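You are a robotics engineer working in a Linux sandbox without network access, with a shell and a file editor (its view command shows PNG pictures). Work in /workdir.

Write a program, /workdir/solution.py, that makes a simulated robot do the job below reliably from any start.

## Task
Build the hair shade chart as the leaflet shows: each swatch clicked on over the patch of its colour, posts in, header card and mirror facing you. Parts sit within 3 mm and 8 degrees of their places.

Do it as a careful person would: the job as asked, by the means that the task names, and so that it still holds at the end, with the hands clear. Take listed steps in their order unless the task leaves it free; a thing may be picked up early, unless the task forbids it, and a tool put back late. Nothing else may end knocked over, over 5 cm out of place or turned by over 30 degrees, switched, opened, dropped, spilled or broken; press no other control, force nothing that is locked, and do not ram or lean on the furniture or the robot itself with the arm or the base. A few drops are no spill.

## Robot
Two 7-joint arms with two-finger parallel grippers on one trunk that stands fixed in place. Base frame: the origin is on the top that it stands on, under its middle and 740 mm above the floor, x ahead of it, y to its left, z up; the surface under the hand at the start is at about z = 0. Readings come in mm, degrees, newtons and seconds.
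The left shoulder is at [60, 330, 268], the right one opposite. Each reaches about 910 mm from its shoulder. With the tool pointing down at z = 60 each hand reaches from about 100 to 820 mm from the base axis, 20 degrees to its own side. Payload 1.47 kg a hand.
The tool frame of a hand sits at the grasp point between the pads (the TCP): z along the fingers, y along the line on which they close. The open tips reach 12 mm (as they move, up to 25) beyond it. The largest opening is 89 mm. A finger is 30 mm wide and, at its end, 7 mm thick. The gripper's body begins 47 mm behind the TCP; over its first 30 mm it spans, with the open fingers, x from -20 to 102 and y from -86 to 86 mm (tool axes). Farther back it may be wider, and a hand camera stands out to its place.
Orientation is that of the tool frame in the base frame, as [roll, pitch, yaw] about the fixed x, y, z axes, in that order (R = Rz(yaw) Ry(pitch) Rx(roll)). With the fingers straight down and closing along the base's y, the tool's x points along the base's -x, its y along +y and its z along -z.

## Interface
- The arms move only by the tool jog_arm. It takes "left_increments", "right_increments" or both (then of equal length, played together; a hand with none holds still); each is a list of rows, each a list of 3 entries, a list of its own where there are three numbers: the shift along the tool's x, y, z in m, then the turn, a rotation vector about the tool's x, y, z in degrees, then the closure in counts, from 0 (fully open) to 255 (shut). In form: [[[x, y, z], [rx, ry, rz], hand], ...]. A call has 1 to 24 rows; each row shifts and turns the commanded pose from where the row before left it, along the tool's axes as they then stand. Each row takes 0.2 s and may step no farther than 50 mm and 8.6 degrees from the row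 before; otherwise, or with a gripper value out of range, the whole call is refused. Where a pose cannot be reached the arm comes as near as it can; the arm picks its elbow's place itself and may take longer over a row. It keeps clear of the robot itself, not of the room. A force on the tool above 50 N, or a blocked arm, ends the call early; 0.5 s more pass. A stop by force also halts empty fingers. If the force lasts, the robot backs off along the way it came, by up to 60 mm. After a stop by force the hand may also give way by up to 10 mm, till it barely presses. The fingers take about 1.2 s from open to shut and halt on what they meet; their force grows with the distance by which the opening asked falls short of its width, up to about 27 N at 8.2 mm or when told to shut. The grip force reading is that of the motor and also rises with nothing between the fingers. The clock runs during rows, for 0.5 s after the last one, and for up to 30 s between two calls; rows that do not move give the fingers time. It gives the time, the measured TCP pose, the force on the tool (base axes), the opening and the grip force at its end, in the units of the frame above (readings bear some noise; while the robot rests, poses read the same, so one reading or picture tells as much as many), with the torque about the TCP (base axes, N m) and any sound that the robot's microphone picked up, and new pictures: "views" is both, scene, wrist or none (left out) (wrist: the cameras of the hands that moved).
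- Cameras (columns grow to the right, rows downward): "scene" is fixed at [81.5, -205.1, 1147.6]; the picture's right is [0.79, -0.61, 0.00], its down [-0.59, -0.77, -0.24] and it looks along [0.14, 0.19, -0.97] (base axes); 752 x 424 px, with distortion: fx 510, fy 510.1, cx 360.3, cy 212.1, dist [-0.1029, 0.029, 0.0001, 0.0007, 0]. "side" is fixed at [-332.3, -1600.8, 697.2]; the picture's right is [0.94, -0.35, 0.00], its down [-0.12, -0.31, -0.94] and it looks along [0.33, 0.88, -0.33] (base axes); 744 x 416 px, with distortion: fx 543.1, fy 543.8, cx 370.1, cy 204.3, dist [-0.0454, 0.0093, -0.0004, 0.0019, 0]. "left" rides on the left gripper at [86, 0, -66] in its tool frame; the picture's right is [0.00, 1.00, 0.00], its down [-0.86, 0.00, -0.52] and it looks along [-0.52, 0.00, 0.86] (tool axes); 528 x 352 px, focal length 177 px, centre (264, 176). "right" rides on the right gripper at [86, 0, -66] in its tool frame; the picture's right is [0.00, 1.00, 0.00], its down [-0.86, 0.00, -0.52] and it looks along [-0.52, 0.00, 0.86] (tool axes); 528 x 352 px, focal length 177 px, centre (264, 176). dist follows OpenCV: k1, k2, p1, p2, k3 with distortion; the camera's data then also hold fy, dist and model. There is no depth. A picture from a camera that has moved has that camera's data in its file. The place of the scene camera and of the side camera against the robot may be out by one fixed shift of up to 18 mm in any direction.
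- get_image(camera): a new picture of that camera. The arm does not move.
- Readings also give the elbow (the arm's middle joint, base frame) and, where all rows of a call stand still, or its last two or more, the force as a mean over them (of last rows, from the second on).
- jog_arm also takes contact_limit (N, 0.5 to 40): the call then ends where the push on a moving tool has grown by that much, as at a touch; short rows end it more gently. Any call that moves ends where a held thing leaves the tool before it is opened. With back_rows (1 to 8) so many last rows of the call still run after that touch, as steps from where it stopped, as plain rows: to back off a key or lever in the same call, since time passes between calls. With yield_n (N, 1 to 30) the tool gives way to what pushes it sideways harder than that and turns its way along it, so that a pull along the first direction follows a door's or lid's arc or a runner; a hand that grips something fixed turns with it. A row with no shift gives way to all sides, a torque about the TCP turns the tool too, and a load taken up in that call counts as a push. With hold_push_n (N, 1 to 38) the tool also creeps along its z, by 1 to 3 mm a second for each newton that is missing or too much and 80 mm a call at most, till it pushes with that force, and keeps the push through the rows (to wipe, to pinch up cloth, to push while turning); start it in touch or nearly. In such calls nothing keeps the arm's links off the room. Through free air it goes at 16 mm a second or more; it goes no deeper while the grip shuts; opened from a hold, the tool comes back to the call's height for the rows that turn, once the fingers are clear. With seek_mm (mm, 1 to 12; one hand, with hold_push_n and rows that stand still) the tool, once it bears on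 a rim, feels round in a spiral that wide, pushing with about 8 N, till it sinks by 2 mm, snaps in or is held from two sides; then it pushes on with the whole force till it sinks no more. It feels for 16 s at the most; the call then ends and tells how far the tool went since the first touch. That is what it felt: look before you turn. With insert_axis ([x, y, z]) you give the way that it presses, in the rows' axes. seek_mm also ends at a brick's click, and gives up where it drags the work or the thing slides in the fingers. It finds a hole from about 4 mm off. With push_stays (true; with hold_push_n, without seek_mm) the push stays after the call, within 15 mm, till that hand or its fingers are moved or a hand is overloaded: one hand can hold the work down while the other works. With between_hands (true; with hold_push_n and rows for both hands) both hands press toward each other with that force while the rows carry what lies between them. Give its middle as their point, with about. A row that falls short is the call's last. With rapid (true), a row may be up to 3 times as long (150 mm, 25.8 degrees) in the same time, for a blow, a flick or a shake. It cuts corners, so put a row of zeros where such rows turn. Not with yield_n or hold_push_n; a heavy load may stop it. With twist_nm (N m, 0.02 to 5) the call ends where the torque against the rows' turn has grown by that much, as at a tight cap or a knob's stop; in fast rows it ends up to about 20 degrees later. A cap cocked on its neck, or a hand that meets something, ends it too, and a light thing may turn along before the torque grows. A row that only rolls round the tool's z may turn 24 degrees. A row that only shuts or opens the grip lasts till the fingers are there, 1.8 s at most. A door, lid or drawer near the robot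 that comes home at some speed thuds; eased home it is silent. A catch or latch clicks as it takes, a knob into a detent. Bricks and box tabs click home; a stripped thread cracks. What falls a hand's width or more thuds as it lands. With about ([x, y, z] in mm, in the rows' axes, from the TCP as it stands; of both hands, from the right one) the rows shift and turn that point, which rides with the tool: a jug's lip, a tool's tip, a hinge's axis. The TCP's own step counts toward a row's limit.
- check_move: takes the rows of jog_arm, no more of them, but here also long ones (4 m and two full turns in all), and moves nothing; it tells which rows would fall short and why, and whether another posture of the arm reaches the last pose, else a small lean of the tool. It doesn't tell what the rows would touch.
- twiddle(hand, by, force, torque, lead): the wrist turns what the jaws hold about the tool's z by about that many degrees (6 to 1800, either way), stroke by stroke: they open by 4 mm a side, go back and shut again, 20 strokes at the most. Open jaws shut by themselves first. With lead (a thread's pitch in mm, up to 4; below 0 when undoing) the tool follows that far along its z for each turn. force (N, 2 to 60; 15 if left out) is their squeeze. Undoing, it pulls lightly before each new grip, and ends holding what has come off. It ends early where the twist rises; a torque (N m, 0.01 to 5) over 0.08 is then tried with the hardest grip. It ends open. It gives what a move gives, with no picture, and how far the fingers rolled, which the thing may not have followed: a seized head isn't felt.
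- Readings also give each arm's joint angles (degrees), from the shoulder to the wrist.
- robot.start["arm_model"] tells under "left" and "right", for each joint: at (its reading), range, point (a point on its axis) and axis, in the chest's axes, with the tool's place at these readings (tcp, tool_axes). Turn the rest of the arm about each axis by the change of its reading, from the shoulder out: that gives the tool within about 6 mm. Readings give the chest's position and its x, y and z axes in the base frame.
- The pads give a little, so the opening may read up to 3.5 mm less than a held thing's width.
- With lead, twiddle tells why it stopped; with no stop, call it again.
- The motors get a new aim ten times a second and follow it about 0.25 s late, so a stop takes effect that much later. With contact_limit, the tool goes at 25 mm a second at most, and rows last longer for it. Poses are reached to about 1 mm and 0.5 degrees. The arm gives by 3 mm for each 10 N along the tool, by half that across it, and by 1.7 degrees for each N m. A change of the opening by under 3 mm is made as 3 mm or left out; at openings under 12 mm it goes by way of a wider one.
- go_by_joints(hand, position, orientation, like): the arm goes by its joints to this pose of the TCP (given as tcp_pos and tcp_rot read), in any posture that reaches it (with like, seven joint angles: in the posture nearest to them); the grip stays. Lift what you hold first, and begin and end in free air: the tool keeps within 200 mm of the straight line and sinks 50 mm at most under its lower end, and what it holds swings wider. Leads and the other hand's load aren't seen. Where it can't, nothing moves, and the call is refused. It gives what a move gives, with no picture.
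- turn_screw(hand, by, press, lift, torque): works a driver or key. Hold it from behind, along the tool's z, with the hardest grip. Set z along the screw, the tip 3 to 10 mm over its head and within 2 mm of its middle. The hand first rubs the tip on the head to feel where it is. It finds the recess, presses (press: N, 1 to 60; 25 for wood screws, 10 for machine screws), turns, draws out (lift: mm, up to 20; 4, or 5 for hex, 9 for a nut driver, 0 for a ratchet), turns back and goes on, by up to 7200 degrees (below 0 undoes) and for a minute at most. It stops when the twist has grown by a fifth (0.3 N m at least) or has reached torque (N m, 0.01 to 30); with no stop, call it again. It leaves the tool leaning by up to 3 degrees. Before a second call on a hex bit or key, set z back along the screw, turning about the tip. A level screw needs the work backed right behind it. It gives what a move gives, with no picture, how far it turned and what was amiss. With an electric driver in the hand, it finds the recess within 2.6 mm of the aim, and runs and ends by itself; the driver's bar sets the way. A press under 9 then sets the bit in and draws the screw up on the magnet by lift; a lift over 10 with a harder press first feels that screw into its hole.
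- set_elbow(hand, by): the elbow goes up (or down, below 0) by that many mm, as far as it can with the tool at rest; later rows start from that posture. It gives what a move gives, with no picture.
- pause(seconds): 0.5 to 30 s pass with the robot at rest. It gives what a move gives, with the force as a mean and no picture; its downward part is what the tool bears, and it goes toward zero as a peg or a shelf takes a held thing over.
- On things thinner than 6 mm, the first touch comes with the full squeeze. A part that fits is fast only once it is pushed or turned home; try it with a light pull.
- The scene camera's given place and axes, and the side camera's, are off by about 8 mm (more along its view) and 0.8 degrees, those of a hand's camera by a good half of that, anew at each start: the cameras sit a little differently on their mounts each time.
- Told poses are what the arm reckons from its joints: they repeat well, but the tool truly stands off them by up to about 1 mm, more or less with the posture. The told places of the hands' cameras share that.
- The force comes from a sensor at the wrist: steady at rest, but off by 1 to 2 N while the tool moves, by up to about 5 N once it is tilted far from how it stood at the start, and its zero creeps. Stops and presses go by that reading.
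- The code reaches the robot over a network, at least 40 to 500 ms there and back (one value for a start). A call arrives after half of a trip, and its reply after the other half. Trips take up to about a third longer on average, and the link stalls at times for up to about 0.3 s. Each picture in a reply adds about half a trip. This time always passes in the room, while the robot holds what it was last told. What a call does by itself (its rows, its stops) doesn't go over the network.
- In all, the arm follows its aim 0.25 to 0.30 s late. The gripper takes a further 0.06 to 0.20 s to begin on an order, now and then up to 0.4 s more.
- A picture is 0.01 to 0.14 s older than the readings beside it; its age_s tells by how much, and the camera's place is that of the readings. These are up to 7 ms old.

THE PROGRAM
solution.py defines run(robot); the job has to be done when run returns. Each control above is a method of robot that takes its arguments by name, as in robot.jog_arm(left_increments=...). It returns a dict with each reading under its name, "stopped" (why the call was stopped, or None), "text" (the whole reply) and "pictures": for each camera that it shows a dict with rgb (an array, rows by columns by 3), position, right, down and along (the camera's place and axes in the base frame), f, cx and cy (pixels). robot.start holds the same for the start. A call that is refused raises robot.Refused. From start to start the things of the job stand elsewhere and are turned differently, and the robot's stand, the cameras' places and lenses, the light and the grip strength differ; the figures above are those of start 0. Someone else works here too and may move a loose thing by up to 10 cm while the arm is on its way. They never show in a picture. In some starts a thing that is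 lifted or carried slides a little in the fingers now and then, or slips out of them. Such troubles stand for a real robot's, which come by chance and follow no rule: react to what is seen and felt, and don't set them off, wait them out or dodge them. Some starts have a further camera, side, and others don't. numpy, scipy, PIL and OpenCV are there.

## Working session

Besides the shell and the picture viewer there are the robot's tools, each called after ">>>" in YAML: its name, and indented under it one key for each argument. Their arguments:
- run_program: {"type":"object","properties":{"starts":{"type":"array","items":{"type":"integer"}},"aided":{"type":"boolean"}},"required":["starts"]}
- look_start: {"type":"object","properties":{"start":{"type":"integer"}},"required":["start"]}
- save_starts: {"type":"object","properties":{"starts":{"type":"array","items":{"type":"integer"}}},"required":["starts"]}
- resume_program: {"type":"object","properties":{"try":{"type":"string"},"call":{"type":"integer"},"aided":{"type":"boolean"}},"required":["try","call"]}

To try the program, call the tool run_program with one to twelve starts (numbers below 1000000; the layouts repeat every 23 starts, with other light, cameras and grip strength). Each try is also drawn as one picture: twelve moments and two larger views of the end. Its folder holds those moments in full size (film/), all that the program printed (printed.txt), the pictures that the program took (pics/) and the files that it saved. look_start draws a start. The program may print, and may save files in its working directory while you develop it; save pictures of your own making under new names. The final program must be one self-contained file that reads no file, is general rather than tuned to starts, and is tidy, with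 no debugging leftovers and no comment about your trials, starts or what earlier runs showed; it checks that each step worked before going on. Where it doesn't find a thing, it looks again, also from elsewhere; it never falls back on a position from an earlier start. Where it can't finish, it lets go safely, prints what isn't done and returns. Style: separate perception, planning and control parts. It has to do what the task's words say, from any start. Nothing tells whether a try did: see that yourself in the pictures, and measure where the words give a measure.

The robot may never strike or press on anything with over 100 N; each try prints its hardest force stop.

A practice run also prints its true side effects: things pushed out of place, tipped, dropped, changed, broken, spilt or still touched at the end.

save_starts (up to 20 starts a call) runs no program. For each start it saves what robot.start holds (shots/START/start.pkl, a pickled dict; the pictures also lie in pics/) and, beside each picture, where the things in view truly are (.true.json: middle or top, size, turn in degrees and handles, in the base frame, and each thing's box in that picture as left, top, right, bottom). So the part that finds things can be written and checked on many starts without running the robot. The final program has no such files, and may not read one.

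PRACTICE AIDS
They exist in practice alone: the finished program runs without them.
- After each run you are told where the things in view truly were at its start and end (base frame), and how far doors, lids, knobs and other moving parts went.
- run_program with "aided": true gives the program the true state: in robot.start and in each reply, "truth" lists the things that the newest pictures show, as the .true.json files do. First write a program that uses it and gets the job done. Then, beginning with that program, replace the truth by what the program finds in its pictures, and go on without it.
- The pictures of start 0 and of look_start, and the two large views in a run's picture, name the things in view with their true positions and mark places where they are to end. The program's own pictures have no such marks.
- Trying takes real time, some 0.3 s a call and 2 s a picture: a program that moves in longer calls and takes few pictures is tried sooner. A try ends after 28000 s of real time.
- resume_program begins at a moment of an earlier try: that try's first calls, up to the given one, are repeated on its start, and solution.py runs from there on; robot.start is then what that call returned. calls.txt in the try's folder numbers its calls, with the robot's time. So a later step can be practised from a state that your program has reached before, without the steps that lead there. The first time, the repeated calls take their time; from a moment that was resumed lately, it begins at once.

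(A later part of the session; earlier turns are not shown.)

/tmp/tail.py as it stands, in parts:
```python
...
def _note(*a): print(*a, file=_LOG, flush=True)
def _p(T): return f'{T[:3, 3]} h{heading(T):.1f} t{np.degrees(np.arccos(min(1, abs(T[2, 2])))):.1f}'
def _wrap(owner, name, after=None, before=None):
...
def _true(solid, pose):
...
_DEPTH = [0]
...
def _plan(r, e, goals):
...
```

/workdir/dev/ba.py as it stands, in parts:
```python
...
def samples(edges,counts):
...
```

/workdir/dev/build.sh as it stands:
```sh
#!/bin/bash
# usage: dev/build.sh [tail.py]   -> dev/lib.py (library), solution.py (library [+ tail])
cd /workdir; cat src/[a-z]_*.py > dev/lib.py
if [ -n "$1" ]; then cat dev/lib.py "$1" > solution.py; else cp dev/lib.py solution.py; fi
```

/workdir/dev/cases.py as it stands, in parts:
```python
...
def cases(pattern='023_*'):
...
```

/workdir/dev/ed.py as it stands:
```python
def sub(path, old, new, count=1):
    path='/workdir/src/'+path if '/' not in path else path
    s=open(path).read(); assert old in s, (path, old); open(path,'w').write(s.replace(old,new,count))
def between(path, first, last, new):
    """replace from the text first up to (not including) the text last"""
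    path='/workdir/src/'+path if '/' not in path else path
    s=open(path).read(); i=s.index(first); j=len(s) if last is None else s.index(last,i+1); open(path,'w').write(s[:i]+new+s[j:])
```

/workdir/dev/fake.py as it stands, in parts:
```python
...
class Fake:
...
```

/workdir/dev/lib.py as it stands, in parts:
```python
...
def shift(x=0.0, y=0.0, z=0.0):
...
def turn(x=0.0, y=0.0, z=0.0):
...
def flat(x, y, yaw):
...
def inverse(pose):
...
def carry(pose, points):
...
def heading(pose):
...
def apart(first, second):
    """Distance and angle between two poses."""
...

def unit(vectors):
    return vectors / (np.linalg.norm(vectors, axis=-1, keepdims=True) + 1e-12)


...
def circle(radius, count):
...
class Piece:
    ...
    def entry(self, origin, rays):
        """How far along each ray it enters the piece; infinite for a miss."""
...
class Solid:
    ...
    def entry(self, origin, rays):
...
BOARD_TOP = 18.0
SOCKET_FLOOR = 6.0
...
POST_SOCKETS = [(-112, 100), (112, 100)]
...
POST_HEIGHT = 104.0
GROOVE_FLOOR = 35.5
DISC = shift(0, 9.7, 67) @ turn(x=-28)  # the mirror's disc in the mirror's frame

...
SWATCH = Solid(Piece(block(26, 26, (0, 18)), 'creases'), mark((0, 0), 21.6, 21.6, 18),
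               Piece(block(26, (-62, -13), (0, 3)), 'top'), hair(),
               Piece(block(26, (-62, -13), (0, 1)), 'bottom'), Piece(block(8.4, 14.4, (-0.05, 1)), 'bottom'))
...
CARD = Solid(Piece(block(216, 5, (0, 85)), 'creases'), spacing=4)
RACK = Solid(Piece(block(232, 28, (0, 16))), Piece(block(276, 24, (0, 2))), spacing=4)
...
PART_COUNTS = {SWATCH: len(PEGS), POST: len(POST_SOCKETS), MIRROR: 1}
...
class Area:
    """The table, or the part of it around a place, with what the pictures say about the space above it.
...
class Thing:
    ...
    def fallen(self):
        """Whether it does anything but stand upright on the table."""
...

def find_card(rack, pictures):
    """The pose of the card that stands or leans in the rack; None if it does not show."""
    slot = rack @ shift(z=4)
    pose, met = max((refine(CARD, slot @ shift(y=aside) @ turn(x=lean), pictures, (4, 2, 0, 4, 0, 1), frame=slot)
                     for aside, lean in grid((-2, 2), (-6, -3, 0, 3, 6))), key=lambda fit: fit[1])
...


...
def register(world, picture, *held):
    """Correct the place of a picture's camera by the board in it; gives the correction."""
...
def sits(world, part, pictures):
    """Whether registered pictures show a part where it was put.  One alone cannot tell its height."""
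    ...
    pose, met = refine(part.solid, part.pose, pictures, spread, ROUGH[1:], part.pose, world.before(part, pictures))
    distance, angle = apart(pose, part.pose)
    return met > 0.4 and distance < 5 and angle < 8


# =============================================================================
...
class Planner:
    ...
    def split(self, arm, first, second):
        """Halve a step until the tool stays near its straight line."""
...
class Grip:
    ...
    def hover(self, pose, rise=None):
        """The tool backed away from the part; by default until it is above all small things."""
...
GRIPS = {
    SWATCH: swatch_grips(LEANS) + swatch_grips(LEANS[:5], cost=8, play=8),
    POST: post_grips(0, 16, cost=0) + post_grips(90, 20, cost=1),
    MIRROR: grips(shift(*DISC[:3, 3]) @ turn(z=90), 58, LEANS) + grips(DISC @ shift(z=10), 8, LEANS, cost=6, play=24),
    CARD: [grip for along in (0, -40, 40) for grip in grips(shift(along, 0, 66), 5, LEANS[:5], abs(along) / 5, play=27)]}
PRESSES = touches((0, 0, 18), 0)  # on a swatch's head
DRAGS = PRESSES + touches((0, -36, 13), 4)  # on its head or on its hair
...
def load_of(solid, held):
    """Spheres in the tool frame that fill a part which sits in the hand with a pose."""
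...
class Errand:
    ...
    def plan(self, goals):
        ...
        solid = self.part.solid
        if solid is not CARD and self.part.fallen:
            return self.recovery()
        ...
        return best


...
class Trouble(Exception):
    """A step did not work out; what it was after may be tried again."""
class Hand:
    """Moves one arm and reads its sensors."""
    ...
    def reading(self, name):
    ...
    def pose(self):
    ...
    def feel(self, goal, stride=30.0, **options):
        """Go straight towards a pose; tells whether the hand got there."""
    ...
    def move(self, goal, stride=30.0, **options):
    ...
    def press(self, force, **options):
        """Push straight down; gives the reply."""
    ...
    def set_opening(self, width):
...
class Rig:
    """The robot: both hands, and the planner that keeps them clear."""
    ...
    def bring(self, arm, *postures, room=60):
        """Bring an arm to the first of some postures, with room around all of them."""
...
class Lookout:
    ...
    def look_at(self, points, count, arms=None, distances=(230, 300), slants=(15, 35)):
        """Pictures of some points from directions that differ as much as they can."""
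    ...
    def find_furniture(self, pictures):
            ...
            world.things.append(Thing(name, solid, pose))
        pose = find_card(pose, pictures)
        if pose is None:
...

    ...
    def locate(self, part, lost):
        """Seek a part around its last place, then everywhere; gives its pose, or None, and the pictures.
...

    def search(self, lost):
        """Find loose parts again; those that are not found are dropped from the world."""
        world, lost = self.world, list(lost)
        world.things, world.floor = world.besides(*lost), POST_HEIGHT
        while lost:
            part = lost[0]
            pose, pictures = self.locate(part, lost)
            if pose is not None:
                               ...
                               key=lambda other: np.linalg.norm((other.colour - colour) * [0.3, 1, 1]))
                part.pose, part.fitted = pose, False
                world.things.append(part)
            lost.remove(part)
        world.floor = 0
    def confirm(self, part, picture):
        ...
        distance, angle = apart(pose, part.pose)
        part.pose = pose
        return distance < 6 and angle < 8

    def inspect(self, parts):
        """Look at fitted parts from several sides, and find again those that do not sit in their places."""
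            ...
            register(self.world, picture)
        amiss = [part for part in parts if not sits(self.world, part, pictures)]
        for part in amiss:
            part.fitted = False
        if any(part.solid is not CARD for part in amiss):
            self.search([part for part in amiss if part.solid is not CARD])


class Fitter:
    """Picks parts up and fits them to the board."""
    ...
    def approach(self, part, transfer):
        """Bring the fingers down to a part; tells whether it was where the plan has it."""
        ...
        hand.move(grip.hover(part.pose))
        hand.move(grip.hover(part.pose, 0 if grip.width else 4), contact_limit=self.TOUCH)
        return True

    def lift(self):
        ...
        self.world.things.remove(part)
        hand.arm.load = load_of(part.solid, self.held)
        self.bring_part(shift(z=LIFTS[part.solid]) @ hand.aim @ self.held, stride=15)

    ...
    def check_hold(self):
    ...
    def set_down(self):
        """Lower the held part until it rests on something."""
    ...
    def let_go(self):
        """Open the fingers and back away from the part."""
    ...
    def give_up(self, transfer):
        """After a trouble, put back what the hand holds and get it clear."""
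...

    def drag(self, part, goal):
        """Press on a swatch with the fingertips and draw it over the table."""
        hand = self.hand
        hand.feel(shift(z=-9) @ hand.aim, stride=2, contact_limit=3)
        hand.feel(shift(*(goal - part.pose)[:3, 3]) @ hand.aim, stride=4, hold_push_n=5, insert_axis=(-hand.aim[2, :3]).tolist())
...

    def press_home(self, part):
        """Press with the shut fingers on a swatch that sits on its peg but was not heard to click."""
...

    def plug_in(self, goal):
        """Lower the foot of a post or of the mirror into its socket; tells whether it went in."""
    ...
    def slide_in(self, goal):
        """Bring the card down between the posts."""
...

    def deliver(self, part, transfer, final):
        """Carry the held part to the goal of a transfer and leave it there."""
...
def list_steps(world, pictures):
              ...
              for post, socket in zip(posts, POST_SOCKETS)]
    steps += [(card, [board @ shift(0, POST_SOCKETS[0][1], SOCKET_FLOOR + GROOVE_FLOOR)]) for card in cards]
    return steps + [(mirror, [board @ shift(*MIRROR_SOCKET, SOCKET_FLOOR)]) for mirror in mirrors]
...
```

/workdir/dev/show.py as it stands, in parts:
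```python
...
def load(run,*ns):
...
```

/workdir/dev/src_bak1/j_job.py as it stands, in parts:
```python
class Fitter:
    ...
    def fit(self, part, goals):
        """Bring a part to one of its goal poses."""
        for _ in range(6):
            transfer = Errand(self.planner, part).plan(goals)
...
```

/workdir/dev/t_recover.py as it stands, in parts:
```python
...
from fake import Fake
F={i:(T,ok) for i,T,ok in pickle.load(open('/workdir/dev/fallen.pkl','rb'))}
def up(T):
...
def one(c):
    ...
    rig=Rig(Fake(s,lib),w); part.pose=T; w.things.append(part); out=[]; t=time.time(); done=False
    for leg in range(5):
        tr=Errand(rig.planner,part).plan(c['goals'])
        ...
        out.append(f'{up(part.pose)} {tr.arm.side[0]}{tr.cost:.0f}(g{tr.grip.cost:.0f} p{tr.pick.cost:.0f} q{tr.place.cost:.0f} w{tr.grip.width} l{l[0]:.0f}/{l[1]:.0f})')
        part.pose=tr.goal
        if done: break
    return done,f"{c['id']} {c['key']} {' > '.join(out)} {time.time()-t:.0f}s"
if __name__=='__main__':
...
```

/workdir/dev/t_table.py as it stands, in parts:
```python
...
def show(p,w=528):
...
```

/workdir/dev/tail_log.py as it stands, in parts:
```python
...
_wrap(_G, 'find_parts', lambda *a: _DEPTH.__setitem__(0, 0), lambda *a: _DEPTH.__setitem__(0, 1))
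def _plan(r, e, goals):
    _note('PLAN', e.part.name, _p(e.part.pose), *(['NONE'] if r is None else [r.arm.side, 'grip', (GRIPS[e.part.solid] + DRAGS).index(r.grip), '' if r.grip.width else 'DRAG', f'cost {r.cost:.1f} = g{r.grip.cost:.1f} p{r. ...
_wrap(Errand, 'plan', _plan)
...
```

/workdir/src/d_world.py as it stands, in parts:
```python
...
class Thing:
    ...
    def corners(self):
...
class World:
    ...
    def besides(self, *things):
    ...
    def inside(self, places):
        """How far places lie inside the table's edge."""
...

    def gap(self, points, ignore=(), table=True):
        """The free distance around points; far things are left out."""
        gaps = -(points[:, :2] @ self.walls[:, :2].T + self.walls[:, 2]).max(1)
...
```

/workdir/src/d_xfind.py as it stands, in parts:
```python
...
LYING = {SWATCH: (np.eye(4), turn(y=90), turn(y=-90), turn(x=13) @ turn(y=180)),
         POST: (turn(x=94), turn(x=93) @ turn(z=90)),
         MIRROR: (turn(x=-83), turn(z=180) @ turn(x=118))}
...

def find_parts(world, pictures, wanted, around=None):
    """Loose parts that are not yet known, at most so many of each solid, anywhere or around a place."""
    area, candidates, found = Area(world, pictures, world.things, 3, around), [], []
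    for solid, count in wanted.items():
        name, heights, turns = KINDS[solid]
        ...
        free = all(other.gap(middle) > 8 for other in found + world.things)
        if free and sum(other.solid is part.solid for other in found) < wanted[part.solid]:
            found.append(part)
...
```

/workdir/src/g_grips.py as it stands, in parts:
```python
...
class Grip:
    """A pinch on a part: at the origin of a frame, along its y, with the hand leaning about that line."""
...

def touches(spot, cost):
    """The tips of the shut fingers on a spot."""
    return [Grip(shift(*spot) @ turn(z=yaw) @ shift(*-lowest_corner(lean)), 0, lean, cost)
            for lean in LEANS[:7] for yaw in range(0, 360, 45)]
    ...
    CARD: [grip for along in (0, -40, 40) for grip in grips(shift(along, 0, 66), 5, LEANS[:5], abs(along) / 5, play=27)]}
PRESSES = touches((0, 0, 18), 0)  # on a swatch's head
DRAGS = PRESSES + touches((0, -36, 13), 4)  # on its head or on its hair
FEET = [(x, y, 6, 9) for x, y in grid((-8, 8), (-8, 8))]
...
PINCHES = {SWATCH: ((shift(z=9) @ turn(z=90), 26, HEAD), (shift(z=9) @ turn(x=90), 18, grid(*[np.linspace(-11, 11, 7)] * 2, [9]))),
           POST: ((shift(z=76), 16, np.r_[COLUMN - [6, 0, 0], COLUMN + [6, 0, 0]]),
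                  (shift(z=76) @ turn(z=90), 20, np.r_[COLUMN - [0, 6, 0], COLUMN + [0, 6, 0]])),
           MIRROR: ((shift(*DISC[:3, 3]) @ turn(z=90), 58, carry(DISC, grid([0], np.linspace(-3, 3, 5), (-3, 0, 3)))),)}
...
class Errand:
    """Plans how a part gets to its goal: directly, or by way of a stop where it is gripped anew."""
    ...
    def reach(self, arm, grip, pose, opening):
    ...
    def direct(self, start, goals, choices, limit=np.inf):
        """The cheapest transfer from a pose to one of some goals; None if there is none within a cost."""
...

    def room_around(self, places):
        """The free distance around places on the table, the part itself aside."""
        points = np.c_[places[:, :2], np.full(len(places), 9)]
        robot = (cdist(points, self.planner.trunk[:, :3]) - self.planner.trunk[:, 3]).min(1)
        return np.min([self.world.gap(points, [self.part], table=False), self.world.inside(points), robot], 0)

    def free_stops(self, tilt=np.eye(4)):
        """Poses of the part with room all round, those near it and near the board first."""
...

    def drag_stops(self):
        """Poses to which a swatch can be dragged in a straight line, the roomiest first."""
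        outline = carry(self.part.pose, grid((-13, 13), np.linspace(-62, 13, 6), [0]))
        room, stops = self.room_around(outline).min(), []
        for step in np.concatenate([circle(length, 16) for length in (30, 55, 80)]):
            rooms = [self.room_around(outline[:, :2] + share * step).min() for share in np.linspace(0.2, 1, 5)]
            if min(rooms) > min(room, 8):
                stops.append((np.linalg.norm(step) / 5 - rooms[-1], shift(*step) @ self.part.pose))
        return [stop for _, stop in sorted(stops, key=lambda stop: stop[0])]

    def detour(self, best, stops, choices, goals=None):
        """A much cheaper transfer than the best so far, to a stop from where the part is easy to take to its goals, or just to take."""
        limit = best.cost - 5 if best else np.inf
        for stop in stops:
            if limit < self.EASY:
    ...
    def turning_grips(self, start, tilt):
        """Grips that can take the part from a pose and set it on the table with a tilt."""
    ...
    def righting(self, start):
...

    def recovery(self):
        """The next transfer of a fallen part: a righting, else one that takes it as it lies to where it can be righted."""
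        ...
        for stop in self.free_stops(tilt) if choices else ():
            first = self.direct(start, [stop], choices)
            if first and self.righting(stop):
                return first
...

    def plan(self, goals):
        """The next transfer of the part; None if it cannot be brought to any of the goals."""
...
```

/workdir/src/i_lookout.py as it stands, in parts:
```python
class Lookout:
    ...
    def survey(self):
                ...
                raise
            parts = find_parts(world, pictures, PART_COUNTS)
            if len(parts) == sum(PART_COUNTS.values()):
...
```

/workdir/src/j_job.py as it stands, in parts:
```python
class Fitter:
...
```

View /workdir/v/drops.png

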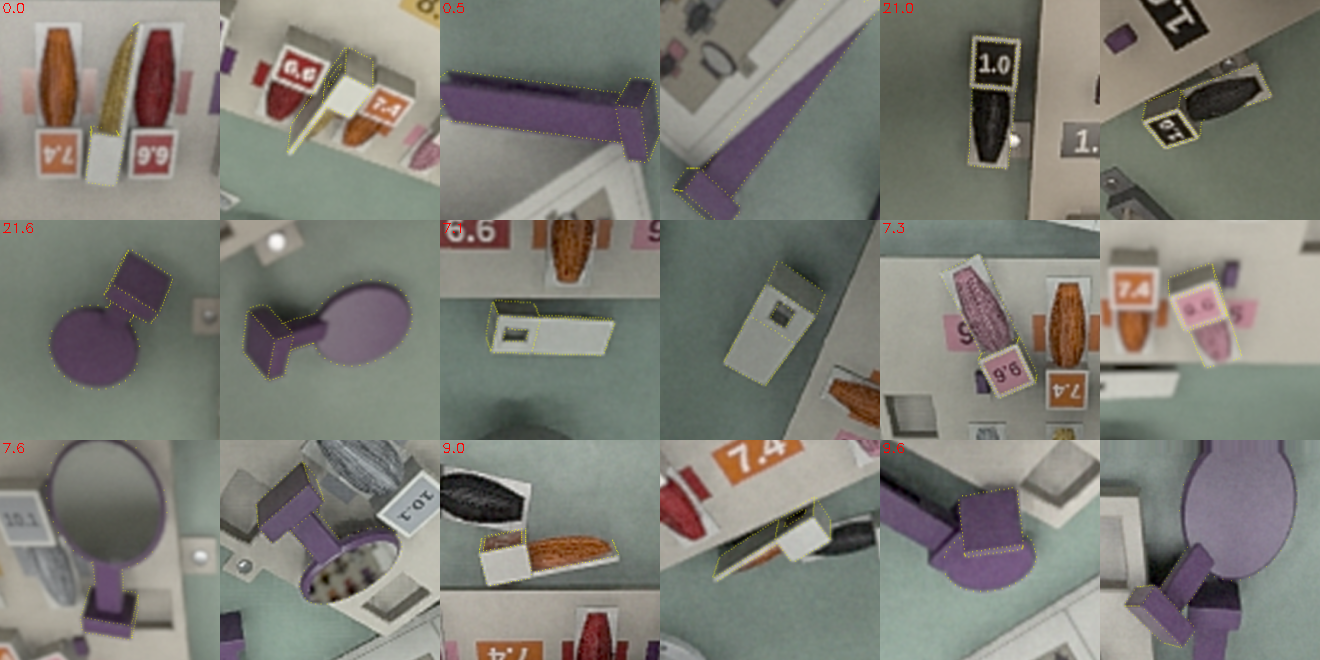

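```bash
cd /workdir && grep -n "CARD" dev/src_bak2/i_lookout.py dev/src_bak2/j_job.py | head -20; cat > /tmp/e1.py <<'EOF'
import sys; sys.path.insert(0,'/workdir/dev')
from ed import *
sub('d_xfind.py','def find_parts(world, pictures, wanted, around=None):\n    """Loose parts that are not yet known, at most so many of each solid, anywhere or around a place."""\n    area, candidates, found = Area(world, pictures, world.things, 3, around), [], []\n    for solid, count in wanted.items():',
 'def find_parts(world, pictures):\n    """The loose parts that stand upright on the table."""\n    area, candidates, found = Area(world, pictures, world.things, 3), [], []\n    for solid, count in PART_COUNTS.items():')
sub('d_xfind.py','< wanted[part.solid]','< PART_COUNTS[part.solid]')
sub('i_lookout.py','find_parts(world, pictures, PART_COUNTS)','find_parts(world, pictures)')

sub('d_world.py','''    def gap(self, points, ignore=(), table=True):
        """The free distance around points; far''','''    def room(self, places, level, part):
        """The free distance around places, to the table's edge and to all but a part that rises above a level."""
        points = np.c_[places[:, :2], np.full(len(places), level + 6)]
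        return np.min([self.inside(points)] + [piece.gap(carry(inverse(thing.pose), points))
                                               for thing in self.besides(part) for piece in thing.solid.pieces
                                               if carry(thing.pose, piece.corners)[:, 2].max() > level + 2], 0)

    def gap(self, points, ignore=(), table=True):
        """The free distance around points; far''')

sub('g_grips.py','''def touches(spot, cost):
    """The tips of the shut fingers on a spot."""
    return [Grip(shift(*spot) @ turn(z=yaw)''','''def touches(spot, cost):
    """The tips of the shut fingers on the origin of a frame."""
    return [Grip(spot @ turn(z=yaw)''')
sub('g_grips.py','touches((0, 0, 18), 0)','touches(shift(z=18), 0)')
sub('g_grips.py','touches((0, -36, 13), 4)','touches(shift(0, -36, 13), 4)')
sub('g_grips.py','''    def room_around(self, places):
        """The free distance around places on the table, the part itself aside."""
        points = np.c_[places[:, :2], np.full(len(places), 9)]
        robot = (cdist(points, self.planner.trunk[:, :3]) - self.planner.trunk[:, 3]).min(1)
        return np.min([self.world.gap(points, [self.part], table=False), self.world.inside(points), robot], 0)
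''','''    def room_around(self, places, level=0):
        """The free distance around places on the table or on the board, the part itself aside."""
        points, trunk = np.c_[places[:, :2], np.full(len(places), level + 9)], self.planner.trunk
        return np.minimum(self.world.room(points, level, self.part), (cdist(points, trunk[:, :3]) - trunk[:, 3]).min(1))
''')
between('g_grips.py','    def drag_stops(self):','    def detour(','''    def drag_stops(self):
        """Poses to which the part can be dragged in a straight line, the roomiest first."""
        part, stops = self.part, []
        level = BOARD_TOP if part.corners[:, 2].min() > 12 else 0
        outline, middle = carry(part.pose, part.solid.samples[::5, :3])[:, :2], carry(part.pose, part.solid.middle)[:2]
        room = self.room_around(outline, level).min()
        for step in np.concatenate([circle(length, 16) for length in (15, 30, 55, 80)]):
            rooms = [self.room_around(outline + share * step, level).min() for share in np.linspace(0.2, 1, 5)]
            borne = not level or self.world.board.gap(np.r_[middle + step, BOARD_TOP / 2]) < -8
            if borne and min(rooms) > min(room - 0.5, 8):
                stops.append((np.linalg.norm(step) / 5 - rooms[-1], shift(*step) @ part.pose))
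        return [stop for _, stop in sorted(stops, key=itemgetter(0))]

''')
between('g_grips.py','    def recovery(self):','    def plan(','''    def shifting(self, tilt):
        """A transfer that takes a fallen part as it lies to where it can be righted; None if there is none."""
        choices = self.turning_grips(self.part.pose, tilt)
        for stop in self.free_stops(tilt) if choices else ():
            first = self.direct(self.part.pose, [stop], choices)
            if first and self.righting(stop):
                return first
        return None

    def freeing(self, tilt):
        """A drag that takes a fallen part to where the fingers fit round it; None if there is none."""
        start, solid = self.part.pose, self.part.solid
        above = shift(z=100) @ shift(*(start @ PINCHES[solid][0][0])[:3, 3])
        depth = solid.entry((inverse(start) @ above)[:3, 3], -start[2, :3])
        choices = touches(inverse(start) @ above @ shift(z=-depth), 0)
        for stop in self.drag_stops()[:16]:
            first = self.turning_grips(stop, tilt) and self.direct(start, [stop], choices)
            if first:
                return first
        return None

    def recovery(self):
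        """The next transfer of a fallen part; None if there is none."""
        start = self.part.pose
        tilt = max(LYING[self.part.solid], key=lambda tilt: tilt[2, :3] @ start[2, :3])
        return self.righting(start) or self.shifting(tilt) or self.freeing(tilt)

''')
EOF
python /tmp/e1.py && dev/build.sh dev/tail_log.py && python - <<'EOF'
import sys; sys.path.insert(0,'/workdir/dev')
from ed import *
sub('/workdir/dev/t_recover.py',"        part.pose=tr.goal\n","        part.pose=tr.goal\n        if 0.7<part.pose[2,2]<0.9: part.pose=flat(*part.pose[:2,3],heading(part.pose))\n")
sub('/workdir/dev/t_recover.py',"range(5)","range(6)")
EOF
time timeout 570 python dev/t_recover.py 0.0 0.5 21.0 7.1 7.3 7.6 9.0 18.0 22.2 0.3
```

```text
dev/src_bak2/i_lookout.py:92:        world.things.append(Thing('header card', CARD, pose))
dev/src_bak2/i_lookout.py:146:        if part.solid is CARD:
dev/src_bak2/i_lookout.py:147:            pose, met = refine(CARD, part.pose, [picture], (2, 1, 0, 2, 0, 0.5), FINE, part.pose, others)
dev/src_bak2/i_lookout.py:166:        if any(part.solid is not CARD for part in amiss):
dev/src_bak2/i_lookout.py:167:            self.search([part for part in amiss if part.solid is not CARD])
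dev/src_bak2/j_job.py:185:        elif part.solid is CARD:
dev/src_bak2/j_job.py:194:            if part.solid is not CARD and not sits(self.world, part, [picture]):
dev/src_bak2/j_job.py:236:                                       for solid in (SWATCH, POST, CARD, MIRROR))
dev/src_bak2/j_job.py:254:        if not part.fitted and (posts_in or part.solid is not CARD):
0.0 gold -x3@31 l1(g0 p0 q0 w0 l0/0) > -x3@31 l52(g35 p14 q2 w18 l15/63) > -y10@15 r38(g16 p15 q6 w26 l18/40) > +z0@0 r1(g0 p0 q0 w26 l0/0) 34s
0.3 black +x1@13 r11(g3 p7 q0 w18 l1/1) > +x0@13 r45(g31 p12 q0 w18 l45/35) > -y10@15 l17(g16 p0 q0 w26 l18/40) > +z0@0 l1(g0 p0 q0 w26 l0/0) 27s
0.5 post +x3@16 NONE 28s
18.0 black +z0@0 l3(g2 p0 q0 w0 l15/15) > +z0@0 l3(g0 p2 q0 w26 l0/0) 7s
21.0 black +z5@2 l2(g2 p0 q0 w0 l15/15) > +z5@2 r15(g14 p0 q0 w26 l25/6) > +z0@0 l2(g2 p0 q0 w26 l15/15) 23s
22.2 red +z2@18 r32(g17 p14 q0 w26 l2/1) > +z0@0 r1(g0 p0 q0 w26 l0/0) 10s
7.1 red -z12@20 r2(g0 p1 q0 w0 l0/0) > -z12@20 l2(g2 p0 q0 w0 l15/15) > -z12@20 l2(g2 p0 q0 w0 l15/15) > -z12@20 l1(g0 p0 q0 w0 l0/0) > -z12@20 l1(g0 p0 q0 w0 l0/0) > -z12@20 l3(g2 p0 q0 w26 l1/1) 61s
7.3 pink +z1@18 l1(g0 p0 q0 w0 l0/0) > +z1@18 l30(g16 p13 q0 w26 l15/15) > +z0@0 l8(g2 p6 q0 w26 l15/15) 33s
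7.6 mirror -y7@33 r1(g0 p0 q0 w0 l0/0) > -y7@33 l28(g27 p0 q0 w58 l0/83) > +z0@0 r3(g2 p0 q0 w58 l15/15) 28s
9.0 orange -x13@13 NONE 20s
7 of 10
real	2m26.535s
user	4m49.601s
sys	0m0.371s
```

```bash
cd /workdir && cat > /tmp/e1.py <<'EOF'
import sys; sys.path.insert(0,'/workdir/dev')
from ed import *
sub('g_grips.py','''    def shifting(self, tilt):''','''    def can_take(self, pose, tilt):
        return self.direct(pose, [pose], self.turning_grips(pose, tilt)) is not None

    def shifting(self, tilt):''')
sub('g_grips.py','for stop in self.free_stops(tilt) if choices else ():','for stop in self.free_stops(tilt):')
sub('g_grips.py','first = self.turning_grips(stop, tilt) and self.direct(start, [stop], choices)\n            if first:','first = self.direct(start, [stop], choices)\n            if first and self.can_take(stop, tilt):')
sub('g_grips.py','return self.righting(start) or self.shifting(tilt) or self.freeing(tilt)','return self.righting(start) or (self.shifting if self.can_take(start, tilt) else self.freeing)(tilt)')
sub('g_grips.py','self.drag_stops()[:16]','self.drag_stops()')
EOF
python /tmp/e1.py && dev/build.sh dev/tail_log.py; cat > /tmp/t.py <<'EOF'
import sys; sys.path.insert(0,'/workdir/dev')
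from cases import *
from fake import Fake
F={i:(T,ok) for i,T,ok in pickle.load(open('/workdir/dev/fallen.pkl','rb'))}
for c in cases():
    if c['id'] not in sys.argv[1:]: continue
    T,ok=F[c['id']]; w,part=c['world'],c['lost']; s=int(c['id'].split('.')[0])
    rig=Rig(Fake(s,lib),w); part.pose=T; w.things.append(part)
    e=Errand(rig.planner,part); solid=part.solid; start=T
    tilt = max(LYING[part.solid], key=lambda tilt: tilt[2, :3] @ T[2, :3])
    above = shift(z=100) @ shift(*(start @ PINCHES[solid][0][0])[:3, 3])
    depth = solid.entry((inverse(start) @ above)[:3, 3], -start[2, :3])
    choices = touches(inverse(start) @ above @ shift(z=-depth), 0)
    print(c['id'],depth,sum(bool(e.reach(a,g,T,0)) for a in rig.planner.arms for g in choices))
    for stop in e.drag_stops()[:20]:
        t=time.time(); G=e.turning_grips(stop,tilt)
        print((stop-T)[:2,3],bool(e.direct(T,[stop],choices)),len(G),bool(e.direct(stop,[stop],G)),f'{time.time()-t:.1f}',end=' | ')
    print()
EOF
timeout 500 python /tmp/t.py 0.5 9.0 7.1
```

```text
0.5 96.99482123306534 0
[-73.91 -30.61] False 8 True 1.9 | [-11.48 -27.72] False 0 False 0.8 | [-21.21 -21.21] False 0 False 0.8 | [  0. -30.] False 0 False 0.8 | [ 38.89 -38.89] False 0 False 0.7 | [-50.81 -21.05] False 8 True 2.0 | [ 11.48 -27.72] False 0 False 0.8 | [-38.89 -38.89] False 8 True 1.9 | [-27.72 -11.48] False 1 False 0.9 | [ 21.21 -21.21] False 0 False 0.8 | [-10.61 -10.61] False 0 False 0.8 | [ -5.74 -13.86] False 0 False 0.8 | [  0. -15.] False 0 False 0.8 | [-13.86  -5.74] False 0 False 0.8 | [ 73.91 -30.61] False 0 False 0.7 | [ 21.05 -50.81] False 0 False 0.8 | [ 50.81 -21.05] False 0 False 0.8 | [-15.   0.] False 0 False 0.8 | [-21.05 -50.81] False 3 False 1.1 | [-30.   0.] False 0 False 0.8 | 
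7.1 90.74707325998067 72
[-30.   0.] True 8 False 2.6 | [-38.89 -38.89] True 8 False 2.4 | [-27.72 -11.48] True 8 False 2.4 | [-27.72  11.48] True 8 True 2.7 | [-21.21 -21.21] True 8 False 2.5 | [-21.21  21.21] True 8 True 2.6 | [-30.61 -73.91] True 8 True 1.9 | [-30.61  73.91] True 8 True 1.8 | [-15.   0.] True 8 True 2.6 | [-13.86  -5.74] True 8 False 2.4 | [-13.86   5.74] True 8 True 2.5 | [-38.89  38.89] True 8 True 2.1 | [-21.05 -50.81] True 8 False 2.3 | [-21.05  50.81] True 8 True 2.1 | [-10.61 -10.61] True 8 False 2.3 | [-10.61  10.61] True 8 True 2.4 | [-50.81 -21.05] True 8 False 4.4 | [-11.48 -27.72] True 8 False 2.4 | [-11.48  27.72] True 8 True 2.3 | [-56.57 -56.57] True 8 False 2.9 | 
9.0 86.65093918647277 54
[ 0. 15.] True 0 False 2.2 | [  0. -15.] True 0 False 2.1 | [ 0. 30.] True 0 False 2.3 | [  0. -30.] True 0 False 2.1 | [ 0. 55.] True 0 False 2.2 | [  0. -55.] True 0 False 2.0 | [ 0. 80.] True 0 False 2.2 | [ -0. -80.] True 0 False 2.0 | 
```

```bash
cd /workdir && cat > /tmp/e1.py <<'EOF'
import sys; sys.path.insert(0,'/workdir/dev')
from ed import *
sub('a_head.py','''def unit(vectors):''','''def alike(first, second, distance, angle):
    return bool(np.less(apart(first, second), (distance, angle)).all())


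def unit(vectors):''')
sub('b_shapes.py','''DISC = shift(''','''CARD_SEAT = shift(0, POST_SOCKETS[0][1], SOCKET_FLOOR + GROOVE_FLOOR)  # on the board
CARD_SLOT = shift(z=4)  # in the rack
DISC = shift(''')
sub('d_xfind.py','''def find_card(rack, pictures):
    """The pose of the card that stands or leans in the rack; None if it does not show."""
    slot = rack @ shift(z=4)
''','''def find_card(slot, pictures):
    """The pose of the card that stands or leans in a slot; None if it does not show."""
''')
sub('d_xfind.py','''    distance, angle = apart(pose, part.pose)
    return met > 0.4 and distance < 5 and angle < 8''','''    return met > 0.4 and alike(pose, part.pose, 5, 8)''')
sub('i_lookout.py','pose = find_card(pose, pictures)','pose = find_card(pose @ CARD_SLOT, pictures)')
sub('i_lookout.py','''    def search(self, lost):''','''    def locate_card(self):
        """Seek the card in its rack and between the posts; gives its pose, or None, and the pictures."""
        rack = next(thing for thing in self.world.things if thing.solid is RACK)
        for slot in (rack.pose @ CARD_SLOT, self.world.board.pose @ CARD_SEAT):
            pictures = self.look_at(carry(slot, CARD.corners), 3, distances=(300, 380), slants=(35, 50))
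            pose = find_card(slot, pictures)
            if pose is not None:
                break
        return pose, pictures

    def search(self, lost):''')
sub('i_lookout.py','pose, pictures = self.locate(part, lost)','pose, pictures = self.locate_card() if part.solid is CARD else self.locate(part, lost)')
sub('i_lookout.py','world.things, world.floor = world.besides(*lost), POST_HEIGHT','world.things, world.floor = world.besides(*lost), POST_HEIGHT + 25')
sub('i_lookout.py','''        distance, angle = apart(pose, part.pose)
        part.pose = pose
        return distance < 6 and angle < 8
''','''        part.pose, planned = pose, part.pose
        return alike(pose, planned, 6, 8)
''')
sub('i_lookout.py','''        amiss = [part for part in parts if not sits(self.world, part, pictures)]
        for part in amiss:
            part.fitted = False
        if any(part.solid is not CARD for part in amiss):
            self.search([part for part in amiss if part.solid is not CARD])
''','''        self.search([part for part in parts if not sits(self.world, part, pictures)])
''')
sub('i_lookout.py','''            part = lost[0]
''','''            part = lost[0]
''')
sub('i_lookout.py','''                part.pose, part.fitted = pose, False
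                world.things.append(part)
            lost.remove(part)''','''                part.pose = pose
                world.things.append(part)
            part.fitted = False
            lost.remove(part)''')

sub('j_job.py','''        hand.move(grip.hover(part.pose, 0 if grip.width else 4), contact_limit=self.TOUCH)
        return True
''','''        goal = grip.hover(part.pose, 0 if grip.width else 4)
        if not hand.feel(goal, contact_limit=self.TOUCH) and not (part.fallen and alike(hand.pose, goal, 4, 5)):
            raise Trouble(f'the fingers met something on their way to the {part.name}')
        return True
''')
sub('j_job.py','''        hand.arm.load = load_of(part.solid, self.held)
''','''        hand.arm.load, part.clicked = load_of(part.solid, self.held), False
''')
sub('j_job.py','''    def drag(self, part, goal):
        """Press on a swatch with the fingertips and draw it over the table."""
        hand = self.hand
''','''    def drag(self, goal):
        """Press on the part with the fingertips and draw it along."""
        hand, part = self.hand, self.part
''')
between('j_job.py','    def press_home(self, part):','    def plug_in(','''    def press_home(self):
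        """Press with the shut fingers on a swatch that sits on its peg but was not heard to click."""
        self.hand.press(30)
        self.part.clicked = abs(self.hand.reading('force')[2]) > 22
        self.let_go()

''')
between('j_job.py','    def deliver(self','''

# ====''','''    def deliver(self, transfer, final):
        """Carry the held part to the goal of a transfer, leave it there and see how it stands."""
        part, upright = self.part, not self.part.fallen
        self.lift()
        self.rig.bring(transfer.arm, *transfer.place.postures[::-2])
        self.check_hold()
        if not final:
            self.set_down()
        elif part.solid is CARD:
            self.slide_in(transfer.goal)
        else:
            self.insert(transfer.goal, self.click_on if part.solid is SWATCH else self.plug_in)
        part.pose = transfer.goal
        self.let_go()
        if final and part.solid is not CARD:
            picture = self.rig.hands[transfer.arm].picture()
            register(self.world, picture)
            if not sits(self.world, part, [picture]):
                raise Trouble(f'the {part.name} does not sit in its place')
        elif not final and not upright:
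            self.lookout.search([part])

    def carry_out(self, part, transfer, goals):
        if not self.approach(part, transfer):
            return
        if part.fitted:
            self.press_home()
        elif transfer.grip.width:
            self.deliver(transfer, any(transfer.goal is goal for goal in goals))
        else:
            self.drag(transfer.goal)

    def fit(self, part, goals):
        """Bring a part to one of its goal poses, trying again after each trouble."""
        failed = []
        for _ in range(16):
            if part not in self.world.things:
                raise Trouble(f'the {part.name} is lost')
            for goal in goals:
                if alike(part.pose, goal, *((8, 15) if part.clicked else (3, 6))):
                    part.pose, part.fitted = goal, True
            if part.fitted and (part.clicked or part.solid is not SWATCH):
                return
            transfer = Errand(self.planner, part, failed).plan(goals)
            if transfer is None:
                raise Trouble(f'no hand can bring the {part.name} to its place')
            try:
                self.carry_out(part, transfer, goals)
            except Trouble:
                failed.append((transfer.arm, transfer.grip))
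                self.give_up(transfer)
                self.lookout.search([part])
        raise Trouble(f'the {part.name} could not be fitted')
''')
sub('j_job.py','[board @ shift(0, POST_SOCKETS[0][1], SOCKET_FLOOR + GROOVE_FLOOR)]','[board @ CARD_SEAT]')
sub('g_grips.py','''        if solid is not CARD and self.part.fallen:''','''        if self.part.fitted:
            return self.direct(self.part.pose, [self.part.pose], PRESSES)
        if solid is not CARD and self.part.fallen:''')

sub('/workdir/dev/tail_log.py',"'grip', (GRIPS[e.part.solid] + DRAGS).index(r.grip), ","'grip', r.grip.width, 'lean', *[int(np.degrees(np.arccos(-(p @ r.grip.tool)[2, 2].clip(-1, 1)))) for p in (e.part.pose, r.goal)], ")
sub('/workdir/dev/tail_log.py',"def _plan(","_wrap(_G, 'find_stray', lambda r, w, pics, part, around: (_DEPTH.__setitem__(0, 0), _note('STRAY', part.name, _p(r[0]), r[0][2, :3].round(2).tolist(), round(r[1], 2), _true(part.solid, r[0]))), lambda *a: _DEPTH.__setitem__(0, 1))\n_wrap(_G, 'find_card', lambda r, *a: (_DEPTH.__setitem__(0, 0), _note('CARD', r is not None and _p(r))), lambda *a: _DEPTH.__setitem__(0, 1))\ndef _plan(")
EOF
python /tmp/e1.py && cat > dev/tail_slip.py <<'EOF'


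# ---- dev: let some parts fall on purpose on their way, then go on as usual
_lift = Fitter.lift; _seen = []; _chance = []
def _lift2(self):
    _lift(self)
    part, hand = self.part, self.hand
    if not _chance:
        _chance.append(np.random.default_rng(int(abs(self.rig.robot.start['left_tcp_pos'][0]) * 10) + _SEED))
        _chance.append(set(_chance[0].choice(8, 3, replace=False)) | {_chance[0].choice((8, 9, 11, 12, 12))})
    chance, chosen = _chance
    if part in _seen: return
    _seen.append(part)
    if len(_seen) - 1 not in chosen: return
    transfer = _LAST[0]
    self.rig.bring(transfer.arm, *transfer.place.postures[::-2])
    way = unit(chance.normal(size=2)); spot = chance.normal(size=2) * 35
    if part.solid is not SWATCH: spot = (transfer.goal[:2, 3] - self.world.board.pose[:2, 3]) * 0.7
    hand.feel(shift(*(spot - 50 * way), chance.choice((0, 30, 60, 90))) @ hand.aim)
    hand.closure = int(np.interp(self.grip.release + 10, hand.WIDTHS, hand.COUNTS))
    hand.feel(shift(*100 * way) @ hand.aim, stride=chance.choice((35, 49)))
    hand.feel(shift(*-50 * way, 20) @ hand.aim); hand.set_opening(0)
    _note('DEV DROP', part.name)
    self.check_hold()
Fitter.lift = _lift2
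_LAST = [None]; _SEED = 1
_wrap(Errand, 'plan', lambda r, *a: _LAST.__setitem__(0, r))
EOF
cat dev/tail_log.py dev/tail_slip.py > /tmp/tail.py; dev/build.sh /tmp/tail.py; python -c "import solution"; rm -f log.txt; python -m pyflakes dev/lib.py 2>&1 | head
```

```text
python3.13: No module named pyflakes
```

```bash
cd /workdir && cat >> dev/tail_slip.py <<'EOF'
_press = Hand.press; _presses = [0]
def _press2(self, force, **options):
    _presses[0] += 1
    if _presses[0] == 2:
        _note('DEV WEAK PRESS'); return _press(self, 4)
    return _press(self, force, **options)
Hand.press = _press2
EOF
cat dev/tail_log.py dev/tail_slip.py > /tmp/tail.py; dev/build.sh /tmp/tail.py
```

```text
(no output)
```

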